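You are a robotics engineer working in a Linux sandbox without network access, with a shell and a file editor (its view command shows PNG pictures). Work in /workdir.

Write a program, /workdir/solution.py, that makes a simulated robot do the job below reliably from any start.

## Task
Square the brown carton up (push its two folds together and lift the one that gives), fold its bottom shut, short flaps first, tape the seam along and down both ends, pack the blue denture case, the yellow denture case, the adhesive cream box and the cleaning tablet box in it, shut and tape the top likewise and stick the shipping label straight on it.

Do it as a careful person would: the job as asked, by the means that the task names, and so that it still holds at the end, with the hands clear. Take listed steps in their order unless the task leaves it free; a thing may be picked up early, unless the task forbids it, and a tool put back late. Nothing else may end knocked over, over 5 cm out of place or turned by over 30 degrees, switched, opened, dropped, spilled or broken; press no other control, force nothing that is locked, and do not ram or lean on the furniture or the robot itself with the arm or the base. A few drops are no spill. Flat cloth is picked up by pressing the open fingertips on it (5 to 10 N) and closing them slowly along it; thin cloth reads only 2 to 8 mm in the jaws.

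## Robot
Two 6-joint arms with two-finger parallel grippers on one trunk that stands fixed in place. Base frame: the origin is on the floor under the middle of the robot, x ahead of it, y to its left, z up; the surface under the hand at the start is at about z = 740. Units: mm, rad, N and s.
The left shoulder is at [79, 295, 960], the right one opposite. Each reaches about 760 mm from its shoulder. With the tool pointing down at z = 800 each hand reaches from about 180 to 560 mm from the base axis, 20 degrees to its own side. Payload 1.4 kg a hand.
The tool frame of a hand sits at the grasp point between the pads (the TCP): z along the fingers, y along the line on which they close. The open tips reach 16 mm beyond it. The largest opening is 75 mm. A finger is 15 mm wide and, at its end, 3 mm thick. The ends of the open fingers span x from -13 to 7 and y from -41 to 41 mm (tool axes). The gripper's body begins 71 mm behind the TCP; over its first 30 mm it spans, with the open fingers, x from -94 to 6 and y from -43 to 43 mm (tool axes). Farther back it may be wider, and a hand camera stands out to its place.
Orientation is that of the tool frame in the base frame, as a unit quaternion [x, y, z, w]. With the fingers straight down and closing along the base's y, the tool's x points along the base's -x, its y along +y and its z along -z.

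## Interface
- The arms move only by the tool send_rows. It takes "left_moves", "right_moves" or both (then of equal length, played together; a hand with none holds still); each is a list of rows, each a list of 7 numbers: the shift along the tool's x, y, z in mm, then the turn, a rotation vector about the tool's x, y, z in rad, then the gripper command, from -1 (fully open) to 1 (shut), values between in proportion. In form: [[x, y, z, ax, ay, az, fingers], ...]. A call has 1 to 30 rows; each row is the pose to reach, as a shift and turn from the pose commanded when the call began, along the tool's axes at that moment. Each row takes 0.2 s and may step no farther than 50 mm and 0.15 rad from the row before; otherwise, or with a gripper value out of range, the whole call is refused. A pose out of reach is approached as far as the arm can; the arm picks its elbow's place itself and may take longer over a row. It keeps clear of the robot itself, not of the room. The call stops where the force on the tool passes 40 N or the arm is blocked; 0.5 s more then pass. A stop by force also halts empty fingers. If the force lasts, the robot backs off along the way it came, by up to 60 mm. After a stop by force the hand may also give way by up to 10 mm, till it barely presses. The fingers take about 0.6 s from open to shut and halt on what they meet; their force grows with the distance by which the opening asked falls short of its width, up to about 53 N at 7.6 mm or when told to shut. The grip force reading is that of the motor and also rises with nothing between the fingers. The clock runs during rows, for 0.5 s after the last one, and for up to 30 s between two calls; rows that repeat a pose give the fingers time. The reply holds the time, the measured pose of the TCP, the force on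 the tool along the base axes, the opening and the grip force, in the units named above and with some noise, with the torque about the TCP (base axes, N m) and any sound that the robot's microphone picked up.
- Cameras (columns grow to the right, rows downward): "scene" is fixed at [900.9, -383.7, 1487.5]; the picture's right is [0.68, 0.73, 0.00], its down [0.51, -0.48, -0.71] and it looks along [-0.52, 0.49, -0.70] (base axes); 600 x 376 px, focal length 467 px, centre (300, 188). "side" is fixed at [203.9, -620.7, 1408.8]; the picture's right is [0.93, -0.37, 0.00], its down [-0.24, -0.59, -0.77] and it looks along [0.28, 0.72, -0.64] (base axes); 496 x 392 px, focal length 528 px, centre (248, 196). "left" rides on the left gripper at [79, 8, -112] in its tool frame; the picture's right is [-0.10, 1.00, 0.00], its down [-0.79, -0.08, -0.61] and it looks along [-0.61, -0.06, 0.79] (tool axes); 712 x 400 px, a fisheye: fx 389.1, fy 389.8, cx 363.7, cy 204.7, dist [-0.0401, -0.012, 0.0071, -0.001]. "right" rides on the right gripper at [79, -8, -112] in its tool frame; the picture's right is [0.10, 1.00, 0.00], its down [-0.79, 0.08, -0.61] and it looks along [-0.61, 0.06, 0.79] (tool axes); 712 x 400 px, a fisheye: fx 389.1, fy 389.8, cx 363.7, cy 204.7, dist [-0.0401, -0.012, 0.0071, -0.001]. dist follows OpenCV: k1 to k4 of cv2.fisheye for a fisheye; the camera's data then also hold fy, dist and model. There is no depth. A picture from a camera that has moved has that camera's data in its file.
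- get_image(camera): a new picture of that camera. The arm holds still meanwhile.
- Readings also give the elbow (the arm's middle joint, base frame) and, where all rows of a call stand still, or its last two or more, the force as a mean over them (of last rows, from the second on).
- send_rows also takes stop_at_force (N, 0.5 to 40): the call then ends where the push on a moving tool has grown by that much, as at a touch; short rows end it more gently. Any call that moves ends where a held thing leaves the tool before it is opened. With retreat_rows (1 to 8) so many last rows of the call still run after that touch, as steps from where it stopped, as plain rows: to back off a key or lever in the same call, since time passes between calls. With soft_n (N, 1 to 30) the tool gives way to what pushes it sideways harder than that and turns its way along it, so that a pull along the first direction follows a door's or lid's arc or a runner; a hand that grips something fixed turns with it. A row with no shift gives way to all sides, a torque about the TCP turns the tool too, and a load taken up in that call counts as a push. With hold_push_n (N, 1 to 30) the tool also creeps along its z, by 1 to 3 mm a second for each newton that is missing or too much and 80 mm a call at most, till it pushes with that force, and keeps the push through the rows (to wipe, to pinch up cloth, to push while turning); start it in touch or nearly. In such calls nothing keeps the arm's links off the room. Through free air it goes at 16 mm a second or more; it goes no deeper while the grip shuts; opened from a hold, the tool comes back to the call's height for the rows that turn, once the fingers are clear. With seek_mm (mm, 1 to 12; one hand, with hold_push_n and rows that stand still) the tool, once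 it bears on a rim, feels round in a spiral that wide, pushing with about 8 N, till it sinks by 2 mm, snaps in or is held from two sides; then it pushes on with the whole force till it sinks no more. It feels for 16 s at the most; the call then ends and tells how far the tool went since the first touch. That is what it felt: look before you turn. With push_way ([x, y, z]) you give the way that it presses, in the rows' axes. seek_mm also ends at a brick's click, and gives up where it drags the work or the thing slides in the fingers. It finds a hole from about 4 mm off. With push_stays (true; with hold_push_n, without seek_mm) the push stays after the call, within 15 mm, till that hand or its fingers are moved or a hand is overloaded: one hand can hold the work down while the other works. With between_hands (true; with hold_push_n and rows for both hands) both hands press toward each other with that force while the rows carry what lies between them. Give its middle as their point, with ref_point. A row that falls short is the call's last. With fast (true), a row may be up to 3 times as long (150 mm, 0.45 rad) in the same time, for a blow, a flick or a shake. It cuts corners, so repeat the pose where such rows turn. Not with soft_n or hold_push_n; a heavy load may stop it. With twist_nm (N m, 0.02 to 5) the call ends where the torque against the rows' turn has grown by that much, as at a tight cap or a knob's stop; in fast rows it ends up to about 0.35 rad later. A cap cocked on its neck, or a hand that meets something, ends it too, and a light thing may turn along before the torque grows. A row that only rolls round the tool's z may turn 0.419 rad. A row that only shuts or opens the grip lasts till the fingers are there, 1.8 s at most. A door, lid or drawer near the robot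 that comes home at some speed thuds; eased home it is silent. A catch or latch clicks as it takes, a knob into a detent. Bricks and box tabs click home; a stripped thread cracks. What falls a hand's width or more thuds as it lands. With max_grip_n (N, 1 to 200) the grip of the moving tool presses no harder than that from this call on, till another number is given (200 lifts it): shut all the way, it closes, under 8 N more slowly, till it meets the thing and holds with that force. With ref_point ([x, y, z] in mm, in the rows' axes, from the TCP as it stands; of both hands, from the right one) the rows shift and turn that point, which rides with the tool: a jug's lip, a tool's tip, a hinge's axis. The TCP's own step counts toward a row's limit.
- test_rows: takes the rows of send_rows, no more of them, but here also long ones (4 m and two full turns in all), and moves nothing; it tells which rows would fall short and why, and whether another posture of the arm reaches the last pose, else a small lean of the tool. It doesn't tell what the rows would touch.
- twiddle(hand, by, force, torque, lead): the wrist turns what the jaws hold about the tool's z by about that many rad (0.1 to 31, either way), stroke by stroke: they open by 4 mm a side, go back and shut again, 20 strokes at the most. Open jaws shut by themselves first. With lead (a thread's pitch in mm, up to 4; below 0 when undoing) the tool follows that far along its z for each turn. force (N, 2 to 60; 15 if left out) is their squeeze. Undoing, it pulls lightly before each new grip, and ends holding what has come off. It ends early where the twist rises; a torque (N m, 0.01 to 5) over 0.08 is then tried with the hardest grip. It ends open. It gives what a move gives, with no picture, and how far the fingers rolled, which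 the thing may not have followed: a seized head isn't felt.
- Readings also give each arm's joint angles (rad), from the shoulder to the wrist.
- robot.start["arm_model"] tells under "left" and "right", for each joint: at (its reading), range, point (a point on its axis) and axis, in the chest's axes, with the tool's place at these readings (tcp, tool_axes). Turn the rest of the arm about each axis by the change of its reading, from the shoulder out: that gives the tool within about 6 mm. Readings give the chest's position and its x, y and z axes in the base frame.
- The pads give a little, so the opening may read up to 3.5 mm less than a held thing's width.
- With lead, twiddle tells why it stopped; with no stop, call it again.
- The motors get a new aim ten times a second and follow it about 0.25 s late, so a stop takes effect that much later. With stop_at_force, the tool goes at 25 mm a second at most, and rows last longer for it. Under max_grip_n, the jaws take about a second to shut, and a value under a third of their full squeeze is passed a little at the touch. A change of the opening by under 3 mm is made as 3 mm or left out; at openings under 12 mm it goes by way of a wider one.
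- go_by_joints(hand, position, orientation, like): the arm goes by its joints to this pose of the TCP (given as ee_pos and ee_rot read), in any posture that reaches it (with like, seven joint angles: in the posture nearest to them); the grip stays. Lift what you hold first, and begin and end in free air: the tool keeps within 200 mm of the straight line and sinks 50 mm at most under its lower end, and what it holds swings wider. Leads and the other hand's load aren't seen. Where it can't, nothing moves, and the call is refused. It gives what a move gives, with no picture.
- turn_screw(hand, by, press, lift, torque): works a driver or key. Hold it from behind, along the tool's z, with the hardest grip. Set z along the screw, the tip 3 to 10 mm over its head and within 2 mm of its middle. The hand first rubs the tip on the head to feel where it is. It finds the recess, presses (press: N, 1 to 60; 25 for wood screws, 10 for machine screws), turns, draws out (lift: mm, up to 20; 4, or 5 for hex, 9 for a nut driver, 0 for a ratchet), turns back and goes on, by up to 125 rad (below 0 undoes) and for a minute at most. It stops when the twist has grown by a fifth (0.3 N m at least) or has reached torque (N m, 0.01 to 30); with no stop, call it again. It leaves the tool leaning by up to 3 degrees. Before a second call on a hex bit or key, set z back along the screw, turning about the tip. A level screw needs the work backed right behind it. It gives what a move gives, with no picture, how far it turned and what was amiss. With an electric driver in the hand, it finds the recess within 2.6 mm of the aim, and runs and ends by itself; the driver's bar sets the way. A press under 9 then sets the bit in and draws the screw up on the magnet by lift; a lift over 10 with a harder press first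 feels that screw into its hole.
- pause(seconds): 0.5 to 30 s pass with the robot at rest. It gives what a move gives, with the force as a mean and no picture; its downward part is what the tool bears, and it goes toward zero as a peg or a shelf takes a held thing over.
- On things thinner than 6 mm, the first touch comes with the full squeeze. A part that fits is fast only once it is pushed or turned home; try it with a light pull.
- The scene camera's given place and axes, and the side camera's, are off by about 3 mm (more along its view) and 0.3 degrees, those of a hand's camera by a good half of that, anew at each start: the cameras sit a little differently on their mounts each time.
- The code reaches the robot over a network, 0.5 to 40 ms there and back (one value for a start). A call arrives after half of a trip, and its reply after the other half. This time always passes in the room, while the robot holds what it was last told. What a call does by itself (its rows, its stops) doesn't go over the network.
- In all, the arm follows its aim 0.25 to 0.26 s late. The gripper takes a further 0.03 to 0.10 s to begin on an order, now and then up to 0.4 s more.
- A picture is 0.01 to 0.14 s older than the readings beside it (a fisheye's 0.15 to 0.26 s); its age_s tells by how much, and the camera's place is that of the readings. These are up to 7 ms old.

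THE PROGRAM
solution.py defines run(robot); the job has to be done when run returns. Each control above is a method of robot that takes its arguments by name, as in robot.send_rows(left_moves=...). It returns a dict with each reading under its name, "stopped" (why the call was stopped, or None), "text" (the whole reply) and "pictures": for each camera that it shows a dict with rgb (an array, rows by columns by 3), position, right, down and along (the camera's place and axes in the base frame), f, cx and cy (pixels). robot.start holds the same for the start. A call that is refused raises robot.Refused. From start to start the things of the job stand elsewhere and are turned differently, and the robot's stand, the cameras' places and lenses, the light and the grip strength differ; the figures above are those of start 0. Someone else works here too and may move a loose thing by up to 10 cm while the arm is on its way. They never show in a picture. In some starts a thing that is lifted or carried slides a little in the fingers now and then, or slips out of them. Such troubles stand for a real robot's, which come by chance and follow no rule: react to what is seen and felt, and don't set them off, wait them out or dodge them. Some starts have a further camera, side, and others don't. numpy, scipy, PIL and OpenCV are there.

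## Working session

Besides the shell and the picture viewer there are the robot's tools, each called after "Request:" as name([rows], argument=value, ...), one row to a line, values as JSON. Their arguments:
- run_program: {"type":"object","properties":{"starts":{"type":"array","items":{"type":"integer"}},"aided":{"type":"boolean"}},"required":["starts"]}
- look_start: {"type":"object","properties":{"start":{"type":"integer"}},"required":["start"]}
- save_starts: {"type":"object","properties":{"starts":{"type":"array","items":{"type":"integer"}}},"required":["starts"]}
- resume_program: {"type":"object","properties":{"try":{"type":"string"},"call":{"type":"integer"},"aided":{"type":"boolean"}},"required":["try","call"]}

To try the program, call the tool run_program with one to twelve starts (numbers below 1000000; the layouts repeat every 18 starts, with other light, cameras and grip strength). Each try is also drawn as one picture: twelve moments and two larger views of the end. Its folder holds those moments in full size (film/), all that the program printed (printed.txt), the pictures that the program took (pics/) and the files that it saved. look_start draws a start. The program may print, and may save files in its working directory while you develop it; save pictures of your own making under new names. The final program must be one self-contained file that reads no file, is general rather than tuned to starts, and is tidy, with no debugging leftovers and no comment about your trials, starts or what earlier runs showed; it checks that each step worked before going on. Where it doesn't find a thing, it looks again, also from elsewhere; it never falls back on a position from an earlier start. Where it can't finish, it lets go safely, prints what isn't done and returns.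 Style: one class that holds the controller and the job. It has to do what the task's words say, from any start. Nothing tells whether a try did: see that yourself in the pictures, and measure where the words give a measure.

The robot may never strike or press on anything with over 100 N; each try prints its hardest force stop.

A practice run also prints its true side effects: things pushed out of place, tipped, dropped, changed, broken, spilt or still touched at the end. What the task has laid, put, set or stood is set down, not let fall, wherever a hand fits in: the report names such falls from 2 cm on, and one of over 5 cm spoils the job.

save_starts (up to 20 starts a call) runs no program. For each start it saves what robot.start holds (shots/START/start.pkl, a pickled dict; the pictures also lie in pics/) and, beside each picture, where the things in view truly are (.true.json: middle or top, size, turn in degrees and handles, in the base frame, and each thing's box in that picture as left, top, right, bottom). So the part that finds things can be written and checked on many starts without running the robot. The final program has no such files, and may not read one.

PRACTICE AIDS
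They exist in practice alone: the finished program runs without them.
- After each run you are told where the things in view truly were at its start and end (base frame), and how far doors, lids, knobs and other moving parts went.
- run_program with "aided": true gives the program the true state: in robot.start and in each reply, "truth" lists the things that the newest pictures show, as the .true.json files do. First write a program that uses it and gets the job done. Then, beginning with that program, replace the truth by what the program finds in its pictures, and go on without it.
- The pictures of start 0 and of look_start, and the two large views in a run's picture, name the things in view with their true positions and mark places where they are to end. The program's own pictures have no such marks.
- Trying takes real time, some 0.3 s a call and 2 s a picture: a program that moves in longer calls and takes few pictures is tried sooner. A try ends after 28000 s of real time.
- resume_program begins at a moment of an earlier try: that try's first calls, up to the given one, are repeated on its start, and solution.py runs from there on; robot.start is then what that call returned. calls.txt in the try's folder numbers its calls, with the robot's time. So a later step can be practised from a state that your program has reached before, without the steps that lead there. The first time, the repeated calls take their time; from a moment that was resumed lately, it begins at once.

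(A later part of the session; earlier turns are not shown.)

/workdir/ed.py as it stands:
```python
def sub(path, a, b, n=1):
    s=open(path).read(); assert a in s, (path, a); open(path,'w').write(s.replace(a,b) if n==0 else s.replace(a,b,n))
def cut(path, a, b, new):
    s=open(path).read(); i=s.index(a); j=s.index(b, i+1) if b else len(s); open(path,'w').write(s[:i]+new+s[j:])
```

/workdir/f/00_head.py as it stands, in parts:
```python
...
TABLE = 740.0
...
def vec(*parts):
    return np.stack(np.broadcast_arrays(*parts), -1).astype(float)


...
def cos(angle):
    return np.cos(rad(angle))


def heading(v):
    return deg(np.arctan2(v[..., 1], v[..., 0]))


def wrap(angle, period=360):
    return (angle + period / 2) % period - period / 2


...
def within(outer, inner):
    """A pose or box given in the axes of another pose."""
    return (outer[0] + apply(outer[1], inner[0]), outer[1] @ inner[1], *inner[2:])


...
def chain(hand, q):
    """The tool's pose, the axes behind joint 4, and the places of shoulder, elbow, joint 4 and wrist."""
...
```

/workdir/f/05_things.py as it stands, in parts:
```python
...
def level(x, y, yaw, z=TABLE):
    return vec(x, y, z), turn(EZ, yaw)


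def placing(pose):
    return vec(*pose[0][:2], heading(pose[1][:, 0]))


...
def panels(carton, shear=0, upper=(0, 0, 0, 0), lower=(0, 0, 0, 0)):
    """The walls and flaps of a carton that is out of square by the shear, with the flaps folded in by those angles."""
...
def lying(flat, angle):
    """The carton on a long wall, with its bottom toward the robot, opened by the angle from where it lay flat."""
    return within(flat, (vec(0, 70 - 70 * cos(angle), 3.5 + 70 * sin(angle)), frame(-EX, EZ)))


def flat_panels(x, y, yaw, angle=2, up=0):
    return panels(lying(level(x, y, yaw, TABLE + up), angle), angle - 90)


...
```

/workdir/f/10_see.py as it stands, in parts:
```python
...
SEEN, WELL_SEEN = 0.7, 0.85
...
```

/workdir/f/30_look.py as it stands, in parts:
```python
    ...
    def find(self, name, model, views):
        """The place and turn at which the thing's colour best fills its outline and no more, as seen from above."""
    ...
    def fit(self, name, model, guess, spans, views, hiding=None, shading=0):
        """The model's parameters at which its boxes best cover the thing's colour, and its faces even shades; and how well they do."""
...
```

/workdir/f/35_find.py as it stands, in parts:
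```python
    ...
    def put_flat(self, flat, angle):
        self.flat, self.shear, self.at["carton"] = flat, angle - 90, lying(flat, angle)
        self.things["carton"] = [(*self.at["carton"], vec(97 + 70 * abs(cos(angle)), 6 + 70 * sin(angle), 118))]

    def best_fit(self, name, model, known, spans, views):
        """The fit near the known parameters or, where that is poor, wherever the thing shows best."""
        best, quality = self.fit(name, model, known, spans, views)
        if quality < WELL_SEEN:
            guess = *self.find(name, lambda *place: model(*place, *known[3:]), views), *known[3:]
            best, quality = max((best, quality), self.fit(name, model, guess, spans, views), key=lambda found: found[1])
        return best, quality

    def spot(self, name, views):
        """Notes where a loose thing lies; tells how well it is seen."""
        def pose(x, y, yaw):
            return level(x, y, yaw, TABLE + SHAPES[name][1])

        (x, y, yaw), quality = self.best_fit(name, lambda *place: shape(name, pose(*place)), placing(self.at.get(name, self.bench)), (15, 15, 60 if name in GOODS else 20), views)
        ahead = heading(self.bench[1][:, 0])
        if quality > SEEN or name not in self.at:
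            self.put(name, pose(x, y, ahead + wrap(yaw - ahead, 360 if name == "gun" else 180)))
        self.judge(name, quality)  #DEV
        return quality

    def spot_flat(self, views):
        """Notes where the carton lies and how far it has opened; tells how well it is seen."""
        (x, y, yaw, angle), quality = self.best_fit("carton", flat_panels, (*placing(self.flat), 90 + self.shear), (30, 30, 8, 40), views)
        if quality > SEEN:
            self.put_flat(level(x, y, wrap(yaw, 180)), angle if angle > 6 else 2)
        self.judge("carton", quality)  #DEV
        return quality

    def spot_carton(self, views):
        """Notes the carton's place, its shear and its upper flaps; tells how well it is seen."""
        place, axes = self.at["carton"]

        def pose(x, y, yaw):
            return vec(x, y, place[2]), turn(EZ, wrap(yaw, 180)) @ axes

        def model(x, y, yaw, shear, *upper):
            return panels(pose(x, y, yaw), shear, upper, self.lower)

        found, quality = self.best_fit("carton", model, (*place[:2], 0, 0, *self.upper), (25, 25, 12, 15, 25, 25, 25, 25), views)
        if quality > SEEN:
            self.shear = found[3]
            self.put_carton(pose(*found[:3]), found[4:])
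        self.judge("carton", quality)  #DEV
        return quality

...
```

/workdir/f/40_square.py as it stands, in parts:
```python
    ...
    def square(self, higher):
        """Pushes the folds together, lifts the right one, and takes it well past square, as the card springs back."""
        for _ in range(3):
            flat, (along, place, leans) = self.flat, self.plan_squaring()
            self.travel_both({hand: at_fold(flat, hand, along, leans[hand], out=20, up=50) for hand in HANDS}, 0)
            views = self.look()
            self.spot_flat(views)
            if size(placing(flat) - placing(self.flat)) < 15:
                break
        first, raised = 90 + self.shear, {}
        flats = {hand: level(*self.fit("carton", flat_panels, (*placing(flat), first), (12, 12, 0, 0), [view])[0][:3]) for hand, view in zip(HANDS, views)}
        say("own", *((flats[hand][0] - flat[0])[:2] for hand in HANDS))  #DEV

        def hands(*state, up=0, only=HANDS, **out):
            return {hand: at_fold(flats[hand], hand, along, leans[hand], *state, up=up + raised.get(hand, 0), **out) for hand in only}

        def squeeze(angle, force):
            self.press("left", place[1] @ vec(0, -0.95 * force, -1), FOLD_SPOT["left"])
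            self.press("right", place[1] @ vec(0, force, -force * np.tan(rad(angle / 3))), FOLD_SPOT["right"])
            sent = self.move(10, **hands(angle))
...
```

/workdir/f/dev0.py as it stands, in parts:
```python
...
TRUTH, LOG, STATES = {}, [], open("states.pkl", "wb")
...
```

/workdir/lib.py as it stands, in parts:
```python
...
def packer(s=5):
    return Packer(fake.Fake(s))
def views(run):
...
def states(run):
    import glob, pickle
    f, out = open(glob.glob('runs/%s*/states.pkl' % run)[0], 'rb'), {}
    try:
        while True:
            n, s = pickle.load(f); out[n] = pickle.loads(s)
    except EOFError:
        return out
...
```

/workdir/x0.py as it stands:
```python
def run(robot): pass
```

```bash
cd /workdir; cat f/70_pack.py f/80_label.py f/dev0.py f/dev1.py x1.py m.sh g.sh lib.py
```

```text
    # Packing

    def plan_carry(self, name, laying, bounds, boxes, slant):
        """The best way to pick a box up, with the jaws slanting by that much at most, and to bring it down the path that laying gives."""
        box, room, plans = self.things[name], self.room(name), []
        half, wide = box[2], min(75, 2 * box[2][1] + 24)
        for hand, facing, flip in itertools.product(HANDS, (0, 180), (0, 180)):
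            def paths(along, lean, tilt, twist, *way):
                grip = tool_at(vec(along, 0, half[2] - 12 - abs(tilt) * half[1] / 90), turn(EY, lean) @ frame(-EZ, EY))
                taking = within((box[0], box[1] @ turn(EZ, facing + twist) @ turn(EX, tilt)), grip)
                laid = laying(flip, tilt, *way)
                return joined(withdrawn(taking, 60), taking, shifted(taking, 60 * EZ)), within(laid, grip), laid

            def score(along, lean, tilt, twist, *way):
                taking, placing, laid = paths(along, lean, tilt, twist, *way)
                corners = laid[0][..., None, :] + CORNERS * half @ back(laid[1]), np.zeros(8)
                return least(self.gaps(self.spheres(hand, taking, wide), room, table=TABLE - 8).min(-1) - 2, 12,
                             3 * self.gaps(self.spheres(hand, placing, 2 * half[1] + 8), boxes, table=TABLE - 8).min(-1) - 3,
                             *(box_gap(corners, other).min((-1, -2)) + 4 for other in boxes)) \
                    - (abs(along) / 8 + abs(lean) / 30 + abs(tilt) / 4 + abs(twist) / 6)[:, 0]

            if size((box[0] - vec(60, 300 * SIDE[hand], 0))[:2]) < 720:
                way, best = search(score, (-15, 15), (-55, 55), (-slant, slant), (-12, 12), *bounds, crowd=64, rounds=10)
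                plans.append((best, hand, *paths(*way)))
                self.last = getattr(self, "last", []) + [(round(best), hand[0], facing, flip, way.round())]  #DEV
        return max(plans, key=lambda plan: plan[0])

    def plan_packing(self, name, carton):
        (*slot, yaw, play), half, out = SLOTS[name], GOODS[name] / 2, np.linspace(0, 1, 6)

        def laying(flip, slant, tilt, pitch, slide, *entry):
            axes = turn(EZ, yaw + flip) @ spin(vec(tilt * (1 - out / 2), pitch, 0))
            low = np.maximum(apply(np.abs(axes), half)[..., 2] + 2, half[2] + (16 if slot[2] < -40 else 8))
            places = times(1 - out, vec(*slot) + times(slide, turn(EZ, yaw)[:, 0])) + times(out, vec(*entry, 135))
            return within(carton, (places + times(low, EZ), axes))

        return self.plan_carry(name, laying, [(-27, 27), (-10, 10), (-play, play), (-50, 50), (-30, 30)], self.room(name, "carton") + walls(carton), 6)

    def plan_fetching(self, name, carton):
        """A way to set a box down beside the carton, where it is easier to take."""
        half = GOODS[name] / 2

        def laying(flip, slant, x, y, yaw):
            yaw = yaw + heading(vec(x - 60, y - 300 * np.sign(y - carton[0][1]), 0))
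            return resting(vec(x, y, TABLE + vec(2, 60)), turn(EZ, yaw + flip) @ turn(EX, slant / 2), half)

        x, y = carton[0][:2]
        return self.plan_carry(name, laying, [(x - 60, x + 120), (y - 260, y + 260), (-30, 30)], [grown(box, 15) for box in self.room(name)], 20)

    def carry(self, name, plan):
        """Carries a box as planned; tells whether it stayed in the jaws."""
        _, hand, taking, placing, laid = plan
        half = GOODS[name] / 2
        self.park(OTHER[hand])
        self.travel(hand, row(taking, 0), min(75, 2 * half[1] + 24))
        self.follow(20, **{hand: withdrawn(row(taking, 1), 22)})
        self.move(5, **{hand: row(taking, 1)})
        self.settle(hand, rounds=1)
        self.show("at " + name, hand[0], self.things[name])  #DEV
        held = abs(self.jaws(hand, 0, max_grip_n=12) - 2 * half[1]) < 9
        say("width", self.now[hand + "_opening"], self.now[hand + "_grip_force"])  #DEV
        if not held:
            self.jaws(hand, 75)
            self.move(**{hand: row(taking, 0)})
            return False
        del self.things[name]
        self.carried[hand] = np.c_[within(within(inverse(row(placing, 0)), row(laid, 0)), (CORNERS * (half - 8), EYE))[0], np.full(8, 12)]
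        self.move(**{hand: row(taking, 2)})
        self.travel(hand, row(placing, -1))
        held = self.now[hand + "_opening"] > 2 * half[1] - 9
        if held:
            self.settle(hand, rounds=1)
            for k in range(len(rows(placing)[0]) - 2, -1, -1):
                self.move(9, **{hand: row(placing, k)})
                k or self.show("down", hand[0]) or say("     item", vec(*TRUTH[name]["centre"]) - row(laid, k)[0], TRUTH[name]["tilt"])  #DEV
            self.peek("scene", hand)  #DEV
            self.jaws(hand, 2 * half[1] + 8, max_grip_n=200)
            self.move(12, **{hand: placing})
        self.carried[hand] = np.zeros((0, 4))
        return held

    def pack(self):
        for name in GOODS:
            for _ in range(2):
                carton = self.true_carton(790)
                self.things["carton"] = body(carton, 118)
                self.things[name] = vec(*TRUTH[name]["centre"]), turn(EZ, TRUTH[name]["yaw"]), GOODS[name] / 2
                say(name, (self.things[name][0] - carton[0]) @ carton[1], TRUTH[name]["tilt"], wrap(TRUTH[name]["yaw"] - heading(carton[1][:, 0]), 180), "carton", carton[0], heading(carton[1][:, 0]))  #DEV
                if box_gap((self.things[name][0][None], 0), self.things["carton"]) < 0:
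                    del self.things[name]
                    break
                plan = self.plan_packing(name, carton)
                say("plan", plan[:2])  #DEV
                self.carry(name, plan)

    # The label

    def stick_label(self, label, carton):
        """The right hand peels the label off by its free end and lays it on the carton; the left rubs it down."""
        room, spot = self.room("feeder", "carton"), within(carton, (vec(0, 0, 50), EYE))

        def taking(pitch, yaw, side):
            return joined(label_grip(label, pitch, yaw, side, vec(45, 0)), label_grip(shifted(label, times(vec(25, 110), EZ)), pitch + 15, yaw, side, vec(-5, -30)))

        def laying(pitch, yaw, side):
            return label_grip(shifted(spot, times(vec(120, 70, 25, 8), EZ)), pitch, yaw, side, vec(-70, -45, -8, 0))

        def score(low, steep, *way):
            arm = self.spheres("right", taking(low, *way), 24)
            return least(self.gaps(arm, room + [body(carton)]).min(-1), self.gaps(self.spheres("right", laying(steep, *way)), room).min(-1), 20) \
                - (low / 5 + abs(steep - 35) / 5 + abs(way[0]) / 6)[:, 0]

        (low, steep, *way), best = search(score, (0, 45), (30, 50), (-50, 50), (-1, 1))
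        say("label", vec(low, steep, *way), best)  #DEV
        self.things["carton"] = body(carton)
        self.park("left")
        path = taking(low, *way)
        self.travel("right", row(path, 0), 24)
        self.settle("right")
        self.peek("right")  #DEV
        self.follow(12, right=row(path, 1))
        self.jaws("right", 0)
        self.lab("gripped", label)  #DEV
        self.move(6, right=row(path, 2))
        self.lab("peeling", label)  #DEV
        self.move(6, right=row(path, 3))
        self.lab("peeled", label)  #DEV
        path = laying(steep, *way)
        self.travel("right", row(path, 0))
        self.settle("right")
        self.lab("over", spot)  #DEV
        for k in 1, 2, 3:
            self.follow(15, right=row(path, k))
            self.lab("laying", spot)  #DEV
        still = [self.standing("right")]

        def rubbing(x, y, roll, along=vec(45, 0), up=0):
            return within(spot, tool_at(vec(along, 0, up), leaning(x, y, roll)))

        def score(*lean):
            return least(self.gaps(self.spheres("left", rubbing(*lean), 40), room, still).min(-1), 25) - abs(lean[0] / 3)[:, 0]

        lean, best = max((search(score, (-25, 25), (0, 0), (roll - 1, roll + 1), rounds=2) for roll in (0, 180)), key=lambda found: found[1])
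        say("rub", lean, best)  #DEV
        self.travel("left", rubbing(*lean, 45, 30), 40)
        for along in 45, 20, -5, -30, -50:
            if along == -5:
                self.jaws("right", 10)
                self.move(5, right=label_grip(shifted(spot, 8 * EZ), steep, *way, 50))
                self.lab("let go", spot)  #DEV
                self.move(right=withdrawn(self.goal["right"], 60))
                self.park("right")
            self.move(left=rubbing(*lean, along, 15))
            self.settle("left", rounds=1)
            self.move(5, left=rubbing(*lean, along, -1))
            self.press("left", -6 * EZ)
            self.settle("left", rounds=1)
            self.show("dab", "l", spot)  #DEV
            self.relax("left")
            self.move(left=rubbing(*lean, along, 15))
        self.park("left")
        self.lab("done", spot)  #DEV


import pickle
np.set_printoptions(precision=1, suppress=True, linewidth=200)
DBG = open("dbg.txt", "w")
TRUTH, LOG, STATES = {}, [], open("states.pkl", "wb")


def say(*a):
    print(*[round(float(k), 1) if isinstance(k, (float, np.floating)) else k for k in a], file=DBG, flush=True)


def true_frame(T):
    """Full pose from the truth: z toward the bottom flaps, and the shear."""
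    shear = next((T[n]["now"] - 90 for n in ("left wall", "right wall") if n in T), 0)
    names = [n for w, s in (("left wall", "left"), ("brown carton", "front"), ("right wall", "right"), ("back wall", "back")) for n in (w, s + " bottom flap", s + " top flap")]
    ang = lambda k: [T[n]["now"] if n in T else 0 for n in names[k::3]]
    boxes = panels((np.zeros(3), EYE), shear, ang(1), ang(2))
    A, B = (np.array(v, float) for v in zip(*[(box[0], T[n]["centre"]) for n, box in zip(names, boxes) if n in T]))
    R = Rotation.align_vectors(B - B.mean(0), A - A.mean(0))[0].as_matrix()
    return (B.mean(0) - R @ A.mean(0), R), shear, vec(*ang(1)), vec(*ang(2)), size((A - A.mean(0)) @ R.T - B + B.mean(0)).max()


def carton_error(T, pose, shear, upper):
    true, s, up, low, bad = true_frame(T)
    if true[1][:, 2] @ pose[1][:, 2] < 0:
        true, s, up = (true[0], true[1] @ turn(EX, 180)), -s, low[[0, 3, 2, 1]]
    if true[1][:, 0] @ pose[1][:, 0] < 0:
        true, up = (true[0], true[1] @ turn(EZ, 180)), up[[2, 3, 0, 1]]
    return [true[0].round(), round(heading(true[1][:, 0])), "err", (pose[0] - true[0]).round(), spun(pose[1] @ true[1].T).round(), "shear", s, "%+d" % round(shear - s), "flaps", up.round(), (upper - up).round()] + ["STALE"] * int(bad > 6)

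    def noted(self, name, arguments):
        self.calls = getattr(self, "calls", 0) + 1
        pickle.dump((self.calls, pickle.dumps({"was": {k: v for k, v in self.now.items() if k not in ("pictures", "text")}, **{k: v for k, v in vars(self).items() if k not in ("robot", "now", "views", "was") and not callable(v)}})), STATES)
        STATES.flush()
        for t in self.now.get("truth") or []:
            TRUTH[t["name"].replace("brown carton ", "")] = t
        extra = [l for l in self.now["text"].split("\n") if l and not l.startswith(("time", "left_", "right_", "chest", "left joints", "right joints", "stops so far", "hardest press"))]
        if extra == ["heard: rip"]:
            print("rip%d" % self.calls, end=" ", file=DBG, flush=True)
        elif extra and name != "get_image":
            say("TEXT", self.calls, *extra)

    def show(self, tag="", hands="", ref=None):
        T = {t["name"].replace("brown carton ", ""): t for t in self.now.get("truth") or []}
        out = [self.calls, tag] + ["".join(w[0] for w in n.split()).replace("f", "F", n.startswith("front")) + "=%d" % t["now"] for n, t in sorted(T.items())
                                   if "now" in t and "door" not in n and "back wall" != n != "right wall" and abs(t["now"]) > 1.5]
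        if "inside" in T:
            out += [T["inside"]["top"], "%d" % T["inside"]["yaw"]]
        elif ref is not None:
            out += [((vec(*T[n]["centre"]) - ref[0]) @ ref[1]).round() for n in ("back wall", "brown carton") if n in T][:1]
        if "brown carton" in T:
            out += ["t%d" % T["brown carton"]["tilt"]]
        for h in HANDS:
            if h[0] in hands:
                p, R = self.pose(h)
                spot = self.push[h][1]
                G = EYE if ref is None else ref[1]
                out += ["|" + h[0], ((self.point(h, spot) - (0 if ref is None else ref[0])) @ G).round() + 0, "e", ((self.point(h, spot) - within(self.goal[h], (spot, EYE))[0]) @ G).round() + 0,
                        round(size(spun(R @ self.goal[h][1].T))), "F", (self.felt(h, spot) @ G).round() + 0]
        say(*out)

    def peek(self, *cameras):
        for camera in cameras or ("side", "scene"):
            if camera in self.robot.start["pictures"] or camera != "side" or True:
                try:
                    self.call("get_image", camera=camera)
                except self.robot.Refused:
                    pass

    def true_carton(self, z=860):
        for n in ("inside", "brown carton", "left wall", "right wall"):
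            TRUTH.pop(n, None)
        self.peek()
        T = TRUTH
        if "inside" in T:
            c, X = vec(*T["inside"]["top"]), turn(EZ, T["inside"]["yaw"]) @ EX
            c = c + X * 70 * sin(90 - T.get("left wall", T.get("right wall", {"now": 90}))["now"])
        else:
            l, r = vec(*T["left wall"]["centre"]), vec(*T["right wall"]["centre"])
            c, X = (l + r) / 2, unit(l - r)
        c[2] = z
        return c, turn(EZ, heading(X if X[1] + X[0] > 0 else -X))

    def start5(self):
        self.error = {"left": vec(-0.3, 0.4, -0.2, 3.7, -0.5, 0.9, 13.2, 1.1, -4.3, -0.8, 1, -0.1, -0.6, 0.5, -0.1, -0.1, 0.0),
                      "right": vec(-0.1, 1.1, -0.7, 2.6, -0.6, 0.9, 10.2, -2.0, -3.5, -1.2, 1, -2.7, -1.0, 0, 0, 0, 0)}
        for n, c, s, yaw in (("blue", (568, 219, 758), (78, 58, 36), -82), ("yellow", (569, 84, 758), (78, 58, 36), 11), ("cream", (366, -171, 752), (105, 30, 24), 144),
                             ("tablets", (573, -31, 757), (70, 45, 34), -102), ("feeder", (543, -159, 778), (120, 144, 76), -86), ("gun", (418, 395, 769), (307, 125, 58), 9)):
            self.things[n] = vec(*c), turn(EZ, yaw), vec(*s) / 2
        self.things["wall"] = within((vec(395, 111, 740), turn(EZ, 4)), (vec(0, 885, 400), EYE, vec(2000, 500, 1000)))
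        self.things["leaflet"] = within((vec(395, 111, 740), turn(EZ, 4)), (vec(380, 0, 130), EYE, vec(100, 400, 135)))
        for h in HANDS:
            self.resume(h)

    def restore(self):
        vars(self).update(pickle.loads(SAVED))

    def true_box(self):
        """Full pose from the truth: z toward the bottom flaps."""
        TRUTH.clear()
        self.peek()
        model = {"brown carton": vec(0, 71.5, 0), "back wall": vec(0, -71.5, 0), "left wall": vec(97, 0, 0), "right wall": vec(-97, 0, 0)}
        for name, facing in (("left", 0), ("front", 90), ("right", 180), ("back", 270)):
            for end, z in (("bottom", 1), ("top", -1)):
                n = "%s %s flap" % (name, end)
                if n in TRUTH:
                    model[n] = flap((np.zeros(3), EYE), facing, TRUTH[n]["now"])[0] * (1.02, 1.02, z)
        A, B = (np.array(v, float) for v in zip(*[(p, TRUTH[n]["centre"]) for n, p in model.items() if n in TRUTH]))
        R = Rotation.align_vectors(B - B.mean(0), A - A.mean(0))[0].as_matrix()
        return B.mean(0) - R @ A.mean(0), R

    def lab(self, tag, ref):
        self.peek("side", "right")
        t = TRUTH.get("shipping label")
        if t: say("   label", (vec(*t["centre"]) - ref[0]) @ ref[1], wrap(t["yaw"] - heading(ref[1][:, 0]), 90), {k: v for k, v in t.items() if k in ("tilt", "foot_top_z", "size")})
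        self.show(tag, "r", ref)

    def keep(self, view):
        if type(self.robot).__name__ == "Fake": return
        with open("views.pkl", "ab") as f:
            pickle.dump({**{k: v for k, v in view.items() if k not in ("planes", "rgb", "clear")}, "png": cv2.imencode(".png", view["rgb"])[1], "clear": cv2.imencode(".png", view["clear"])[1],
                         "call": getattr(self, "calls", 0), "truth": self.now.get("truth")}, f)

    def judge(self, name, quality):
        T, out = TRUTH, []
        try:
            if name == "flat":
                f = T["front bottom flap"]; v = unit(vec(*f["axis"]) * (1, 1, 0)); u = np.cross(v, EZ); c = vec(*f["pivot"]) + 48 * u - 70 * v
                out = [placing(self.at["carton"]) - vec(*c[:2], heading(u))]
            elif name == "carton":
                out = carton_error(T, self.at["carton"], self.shear, self.upper)
            else:
                t = T[{"label": "shipping label", "gun": "red tape gun"}.get(name, name)]
                e = placing(self.at[name]) - vec(*t["centre"][:2], t["yaw"]); e[2] = wrap(e[2], 90); out = [e]
        except (KeyError, ValueError) as e:
            pass
        say("  seen", self.calls if hasattr(self, "calls") else 0, name[:6], "q%d" % (100 * quality), *out)


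def run(robot):
    b = Packer(robot)
    b.get_bearings()
    say("CALL", b.calls, b.now["time"])
    for higher in (0, 0), (0, -2), (1.5, 1.5):
        b.square(dict(zip(HANDS, higher)))
        b.watch_both(b.at["carton"][0])
        b.spot_flat(b.look())
        if b.shear > -7:
            break
    else:
        return
    say("CALL", b.calls, b.now["time"])
    b.gun_home = b.at["gun"]
    b.shift_gun(b.gun_rest())
    b.spot("gun", b.look("left", *b.offset))
    say("CALL", b.calls, b.now["time"])
    b.hoist()
    b.watch_both(b.at["carton"][0])
    b.spot_carton(b.look())
    say("CALL", b.calls, b.now["time"])
#!/bin/bash
# dev build: m.sh exp.py [run call]   (with run and call, b.restore() takes up the controller's state of that moment)
cd /workdir; cat f/0*.py f/dev0.py f/1*.py f/2*.py f/dev1.py f/[3-8]*.py "$1" > solution.py 2>/dev/null
[ -n "$2" ] && python3 - "$2" "$3" >> solution.py <<'PY'
import pickle, sys, glob
f = open(glob.glob('runs/%s*/states.pkl' % sys.argv[1])[0], 'rb')
while True:
    n, state = pickle.load(f)
    if n == int(sys.argv[2]):
        print("\nSAVED =", repr(state)); break
PY
python3 -m py_compile solution.py
#!/bin/bash
# g.sh run start [sed range] [width]
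sed -E 's/  +/ /g; s/\.0([], ])/\1/g; s/\.([] ])/\1/g; s/\[ /[/g; s/ \]/]/g; s/, / /g; s/-0([] ])/0\1/g' /workdir/runs/$1_start$2/dbg.txt | sed -n "${3:-1,\$}p" | cut -c1-${4:-220}
"""Loads the dev build for offline tests."""
import sys, subprocess, json
import fake
import solution as S
from solution import *
S.DBG = sys.stdout
def packer(s=5):
    return Packer(fake.Fake(s))
def views(run):
    import glob, pickle
    f, out = open(glob.glob('runs/%s/views.pkl' % run)[0], 'rb'), []
    try:
        while True:
            v = pickle.load(f); v['rgb'] = cv2.imdecode(v.pop('png'), 1); v['clear'] = cv2.imdecode(v['clear'], 0)
            v['planes'] = cv2.split(sharpened(v['rgb'])); out.append(v)
            v['T'] = {t['name'].replace('brown carton ', ''): t for t in v.pop('truth') or []}
    except EOFError:
        return out
def draw(v, boxes=(), scale=1):
    im = cv2.resize((v['rgb'] * (0.55 + 0.45 * v['clear'][..., None]) + (1 - v['clear'][..., None]) * vec(0, 0, 50)).astype(np.uint8), None, fx=scale, fy=scale, interpolation=cv2.INTER_CUBIC)
    for box in boxes:
        C = within(box[:2], (CORNERS * box[2], EYE))[0]
        for i in range(8):
            for k in (1, 2, 4):
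                if not i & k: cv2.polylines(im, [(((to_pixels(v, np.linspace(C[i], C[i | k], 9)) + .5) * scale - .5).clip(-3000, 3000) * 8).astype(np.int32)], False, (0, 255, 0), 1, cv2.LINE_AA, 3)
    return im
def states(run):
    import glob, pickle
    f, out = open(glob.glob('runs/%s*/states.pkl' % run)[0], 'rb'), {}
    try:
        while True:
            n, s = pickle.load(f); out[n] = pickle.loads(s)
    except EOFError:
        return out
def truth(s):
    import glob
    T = {}
    for f in glob.glob('shots/%d/pics/*.true.json' % s):
        t = json.load(open(f))
        for x in (t if isinstance(t, list) else t['things']): T[x['name'].replace('brown carton ', '')] = x
    return T
def flat_of(T):
    f = T['front bottom flap']; v = vec(*f['axis']) * (1, 1, 0); v = unit(v); u = np.cross(v, EZ); c = vec(*f['pivot']) + 48 * u - 70 * v; c[2] = 740
    return c, turn(EZ, heading(u))
def layout(s):
    import pickle
    b = packer(s); T = truth(s); flat = flat_of(T); b.bench = pickle.load(open('bench.pkl', 'rb'))[s]
    for n in GOODS: b.put(n, (vec(*T[n]['centre']), turn(EZ, T[n]['yaw'])))
    L = T['shipping label']; R = turn(EZ, L['yaw']); d = R[:, 1] * np.sign(R[:, 1] @ flat[1][:, 0])
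    b.put('label', (vec(*L['centre']), turn(EZ, heading(d))))
    g = T.get('red tape gun'); b.put('gun', (vec(*g['centre']), turn(EZ, g['yaw'])) if g else within(b.bench, (vec(45, 282, 29), turn(EZ, 5))))
    b.things.update({n: [within(b.bench, x)] for n, x in FURNITURE.items()})
    b.put_flat(flat, 2)
    return b
def shot(s):
    import pickle
    return pickle.load(open('shots/%d/start.pkl' % s, 'rb'))
def sheet(ims, cols, path='v/a.png', scale=1):
    h, w = max(i.shape[0] for i in ims), max(i.shape[1] for i in ims); out = np.zeros((h * -(-len(ims) // cols), w * cols, 3), np.uint8)
    for k, i in enumerate(ims): out[k // cols * h:k // cols * h + i.shape[0], k % cols * w:k % cols * w + i.shape[1]] = i
    cv2.imwrite(path, cv2.resize(out[..., ::-1], None, fx=scale, fy=scale, interpolation=cv2.INTER_AREA))
def rect(view, pose, u=(-300, 700), v=(-700, 500), mm=3, z=0):
    U, V = np.meshgrid(np.arange(u[1], u[0], -mm), np.arange(v[1], v[0], -mm), indexing='ij')
    px = to_pixels(view, within(pose, (vec(U, V, z), EYE))[0]).astype(np.float32)
    return cv2.remap(view['rgb'], px[..., 0], px[..., 1], cv2.INTER_LINEAR)
def top(boxes, spheres=(), text='', x=(100, 800), y=(-400, 700), mm=2.2):
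    im = np.full((int((x[1] - x[0]) / mm), int((y[1] - y[0]) / mm), 3), 255, np.uint8)
    px = lambda p: np.int32(vec(y[1] - p[..., 1], x[1] - p[..., 0]) / mm)
    for k in range(-400, 801, 100):
        cv2.line(im, px(vec(k, -400)).tolist(), px(vec(k, 700)).tolist(), (225, 225, 225)); cv2.line(im, px(vec(0, k)).tolist(), px(vec(900, k)).tolist(), (225, 225, 225) if k else (150, 150, 150))
    col = {'blue': (0, 0, 255), 'yell': (220, 180, 0), 'clea': (160, 0, 200), 'adhe': (0, 160, 0), 'gun': (255, 0, 0), 'cart': (150, 90, 30)}
    for n, box in ([(n, x) for n, xs in boxes.items() for x in xs] if isinstance(boxes, dict) else [('', b) for b in boxes]):
        cv2.polylines(im, [cv2.convexHull(px(within(box[:2], (CORNERS * box[2], EYE))[0]))], True, col.get(n[:4], (90, 90, 90)), 1)
    for c, r in spheres:
        for p, k in zip(c.reshape(-1, 3), np.resize(r, c.size // 3)): cv2.circle(im, px(p).tolist(), int(k / mm), (0, 150, 150))
    cv2.putText(im, str(text), (5, 22), 0, 0.7, (0, 0, 0), 2); im[:, -1] = 0; im[-1] = 0
    return im
```

View /workdir/start0/pics/000_scene.png

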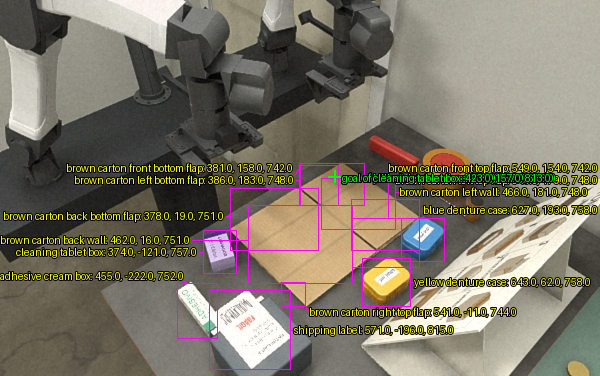

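```bash
cd /workdir; cat fake.py t_dry.py ed.py p.sh e.sh z.py; ls runs | tail -12; df -h . | tail -1
```

```text
"""An ideal robot for offline use."""
import sys, json, time, pickle, numpy as np
from scipy.spatial.transform import Rotation as Rot
class Fake:
    Refused = KeyError
    def __init__(s, start=5):
        s.start = pickle.load(open('shots/%d/start.pkl' % start, 'rb'))
        s.P = {h: (np.array(s.start[h + '_ee_pos']), Rot.from_quat(s.start[h + '_ee_rot']).as_matrix()) for h in ('left', 'right')}; s.truth = []; s.t = 0
    def reply(s):
        import solution as S
        r = dict(stopped=None, text="", pictures=s.start['pictures'], truth=s.truth, time=s.t)
        for h, (p, R) in s.P.items():
            r.update({h + "_ee_pos": list(p), h + "_ee_rot": list(Rot.from_matrix(R).as_quat()), h + "_opening": 20.0, h + "_grip_force": 0, h + "_contact_force": [0, 0, 0],
                      h + "_joint angles": np.insert(np.radians(S.solve(h, (p, R))[0]), 2, 0)})
        return r
    def send_rows(s, left_moves=None, right_moves=None, **k):
        s.t += 0.5 + 0.2 * len(left_moves or right_moves)
        for h, m in (("left", left_moves), ("right", right_moves)):
            if m:
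                a = np.vstack([np.zeros(7), m]); assert len(m) <= 30 and np.linalg.norm(np.diff(a[:, :3], axis=0), axis=1).max() < 50
                assert (Rot.from_rotvec(a[1:, 3:6]) * Rot.from_rotvec(a[:-1, 3:6]).inv()).magnitude().max() < .15
                p, R = s.P[h]; s.P[h] = p + R @ m[-1][:3], R @ Rot.from_rotvec(m[-1][3:6]).as_matrix()
        return s.reply()
    def go_by_joints(s, hand, position, orientation, **k):
        s.P[hand] = np.array(position), Rot.from_quat(orientation).as_matrix(); return s.reply()
    def pause(s, seconds): s.t += seconds; return s.reply()
    def get_image(s, **k): return s.reply()
from lib import *
import time
for s in map(int, sys.argv[1:]):
    t = time.time(); r = fake.Fake(s); print('start', s); run(r); print(round(time.time() - t), 's real', round(r.t), 's sim')
def sub(path, a, b, n=1):
    s=open(path).read(); assert a in s, (path, a); open(path,'w').write(s.replace(a,b) if n==0 else s.replace(a,b,n))
def cut(path, a, b, new):
    s=open(path).read(); i=s.index(a); j=s.index(b, i+1) if b else len(s); open(path,'w').write(s[:i]+new+s[j:])
#!/bin/bash
# p.sh n cols scale : montage of the last n pictures of the latest run
d=$(ls -d /workdir/runs/*/ | sort | tail -1); python3 /workdir/mont.py /workdir/v/a.png ${2:-3} ${3:-0.9} $(ls $d/pics/*${4}.png | sort -V | tail -$1)
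#!/bin/bash
/workdir/d.sh ${1:-250} ${2:-1} | sed -E 's/ [a-zA-Z]bf=(90|89)//g; s/ lw=87//; s/ \[[0-9 ]*748\] [0-9]* t90//; s/ t90//'
# z.py x0 y0 x1 y1 scale cols files...
import sys
from PIL import Image
b=tuple(map(int,sys.argv[1:5])); k=float(sys.argv[5]); c=int(sys.argv[6]); fs=sys.argv[7:]
w,h=int((b[2]-b[0])*k),int((b[3]-b[1])*k)
o=Image.new('RGB',(w*min(c,len(fs)),h*-(-len(fs)//c)))
for i,f in enumerate(fs): o.paste(Image.open(f).crop(b).resize((w,h),Image.LANCZOS),(w*(i%c),h*(i//c)))
o.save('/workdir/v/a.png')
083_start25
083_start27
083_start30
083_start31
083_start33
084_start18
084_start19
084_start20
084_start21
084_start22
084_start24
084_start33
/dev/vda        252G  3.0G   79G   4% /
```

```bash
cd /workdir; cat > t_x.py <<'EOF'
from ed import *
sub('f/05_things.py', '''def flat_panels(x, y, yaw, angle=2, up=0):
    return panels(lying(level(x, y, yaw, TABLE + up), angle), angle - 90)''', '''def flat_under(x, y, yaw, angle=2, up=0):
    """Where the carton lay flat, from where its middle is."""
    return within(level(x, y, yaw), (vec(0, 70 * cos(angle) - 70, up), EYE))


def flat_panels(x, y, yaw, angle=2, up=0):
    return panels(lying(flat_under(x, y, yaw, angle, up), angle), angle - 90)''')
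sub('f/35_find.py', '''        (x, y, yaw, angle), quality = self.best_fit("carton", flat_panels, (*placing(self.flat), 90 + self.shear), (30, 30, 8, 40), views)
        if quality > SEEN:
            self.put_flat(level(x, y, wrap(yaw, 180)), angle if angle > 6 else 2)
''', '''        guesses = [(*lying(self.flat, angle)[0][:2], placing(self.flat)[2], angle) for angle in (90 + self.shear, 10, 50)]
        (x, y, yaw, angle), quality = self.best_fit("carton", flat_panels, guesses, (30, 30, 8, 25), views)
        if quality > SEEN:
            self.put_flat(flat_under(x, y, wrap(yaw, 180), angle), angle if angle > 6 else 2)
''')
cut('f/35_find.py', '    def best_fit(', '    def spot(', '''    def best_fit(self, name, model, guesses, spans, views):
        """The first good fit near one of the guesses or, failing that, wherever the thing shows best."""
        anywhere = ((*self.find(name, lambda *place: model(*place, *guess[3:]), views), *guess[3:]) for guess in guesses)
        fits = []
        for guess in itertools.chain(guesses, anywhere):
            fits.append(self.fit(name, model, guess, spans, views))
            if fits[-1][1] > WELL_SEEN:
                break
        return max(fits, key=lambda found: found[1])

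''')
sub('f/35_find.py', 'placing(self.at.get(name, self.bench)), (15', '[placing(self.at.get(name, self.bench))], (15')
sub('f/35_find.py', '(*place[:2], 0, 0, *self.upper), (25', '[(*place[:2], 0, 0, *self.upper)], (25')
sub('f/40_square.py', '''level(*self.fit("carton", flat_panels, (*placing(flat), first), (12, 12, 0, 0), [view])[0][:3])''', '''flat_under(*self.fit("carton", flat_panels, guess, (12, 12, 0, 0), [view])[0])''')
sub('f/40_square.py', '''        first, raised = 90 + self.shear, {}
''', '''        first, raised = 90 + self.shear, {}
        guess = *self.at["carton"][0][:2], placing(self.flat)[2], first
''')
EOF
python3 t_x.py; ./m.sh x0.py; cat > t_x.py <<'EOF'
from lib import *
import time
for s in (18, 19, 20, 21, 22, 24, 33):
    run = '084_start%d' % s
    V, St = views(run), states(run)
    calls = sorted({v['call'] for v in V})
    groups = []
    for v in V:
        if groups and v['call'] - groups[-1][-1]['call'] == 1: groups[-1].append(v)
        else: groups.append([v])
    g = [g for g in groups if len(g) >= 3 and g[0]['call'] > 110][:1]
    for vs in g:
        b = packer(s % 18); vars(b).update({k: v for k, v in St[vs[-1]['call']].items() if k != 'was'})
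        S.TRUTH.clear()
        for v in vs: S.TRUTH.update(v['T'])
        c = b.at['carton']; b.flat = flat_under(*c[0][:2], heading(-c[1][:, 2]), 90); b.shear = 0
        t = time.time(); print(s, end=' '); b.spot_flat(vs); print('   ', round(time.time() - t, 1))
EOF
python3 t_x.py
```

```text
18   seen 138 carton q83 [472.  51. 814.] -88 err [ 0. -6. -0.] [-0. -0. -0.] shear 2.2 -2 flaps [-0.  0. -0.  0.] [0. 0. 0. 0.]
    2.1
19   seen 138 carton q95 [449.  66. 767.] -75 err [ 1. -2. -0.] [-0. -0. -0.] shear -70.6 +0 flaps [0. 0. 0. 0.] [ 0.  0. -0. -0.]
    0.6
20   seen 139 carton q92 [352.  26. 814.] -101 err [-1.  2. -0.] [ 0. -0. -0.] shear 2.1 +0 flaps [-0.  0. -0.  0.] [ 0.  0.  0. -0.]
    0.3
21   seen 139 carton q95 [374. 109. 764.] -78 err [-1.  0.  1.] [-0. -0.  0.] shear -73.3 +2 flaps [-0.  0.  0.  0.] [ 0. -0. -0. -0.]
    0.3
22   seen 137 carton q88 [475.  30. 814.] -101 err [-3. -4. -0.] [ 0. -0.  0.] shear 2.1 -2 flaps [ 0.  0. -0.  0.] [0. 0. 0. 0.]
    0.3
24   seen 136 carton q94 [340. 122. 746.] -102 err [-1.  3. -0.] [-0.  0. -1.] shear -88.0 +0 flaps [0. 0. 0. 0.] [0. 0. 0. 0.]
    0.6
33   seen 139 carton q89 [338.  58. 814.] -84 err [-3.  3. -0.] [ 0. -0.  1.] shear 2.1 +1 flaps [-0.  0.  0.  0.] [ 0.  0.  0. -0.]
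    0.3
```

```bash
cd /workdir; ./m.sh x1.py; python3 t_dry.py 5 2>&1 | grep -v "^[0-9]* \|seen\|^pair" | tail -12 | cut -c1-200
```

```text
offset scene [-2.6 -7.8  0. ] 0.89
offset side [  4.  -10.3   0. ] 0.83
CALL 92 113.8
squaring [ -5.6   0.    3.6  15.5 -29.9  19.8  23.5] -13.0
own [-15.8 -35.2] [-29.2  35.2]
raised -7.7 -15.0 [-8.5  3.5 -7.7] [-15.2 -13.5 -15. ]
squaring [ -5.6   0.    3.6  15.5 -29.9  19.8  23.5] -13.0
own [-15.8 -35.2] [-26.2  35.2]
raised -7.7 -17.1 [-8.5  3.5 -7.7] [-15.3 -13.5 -15.1]
squaring [ -5.6   0.    3.6  15.5 -29.9  19.8  23.5] -13.0
own [-15.8 -35.2] [-26.2  35.2]
raised -6.2 -13.6 [-8.5  3.5 -7.7] [-15.3 -13.5 -15.1]
```

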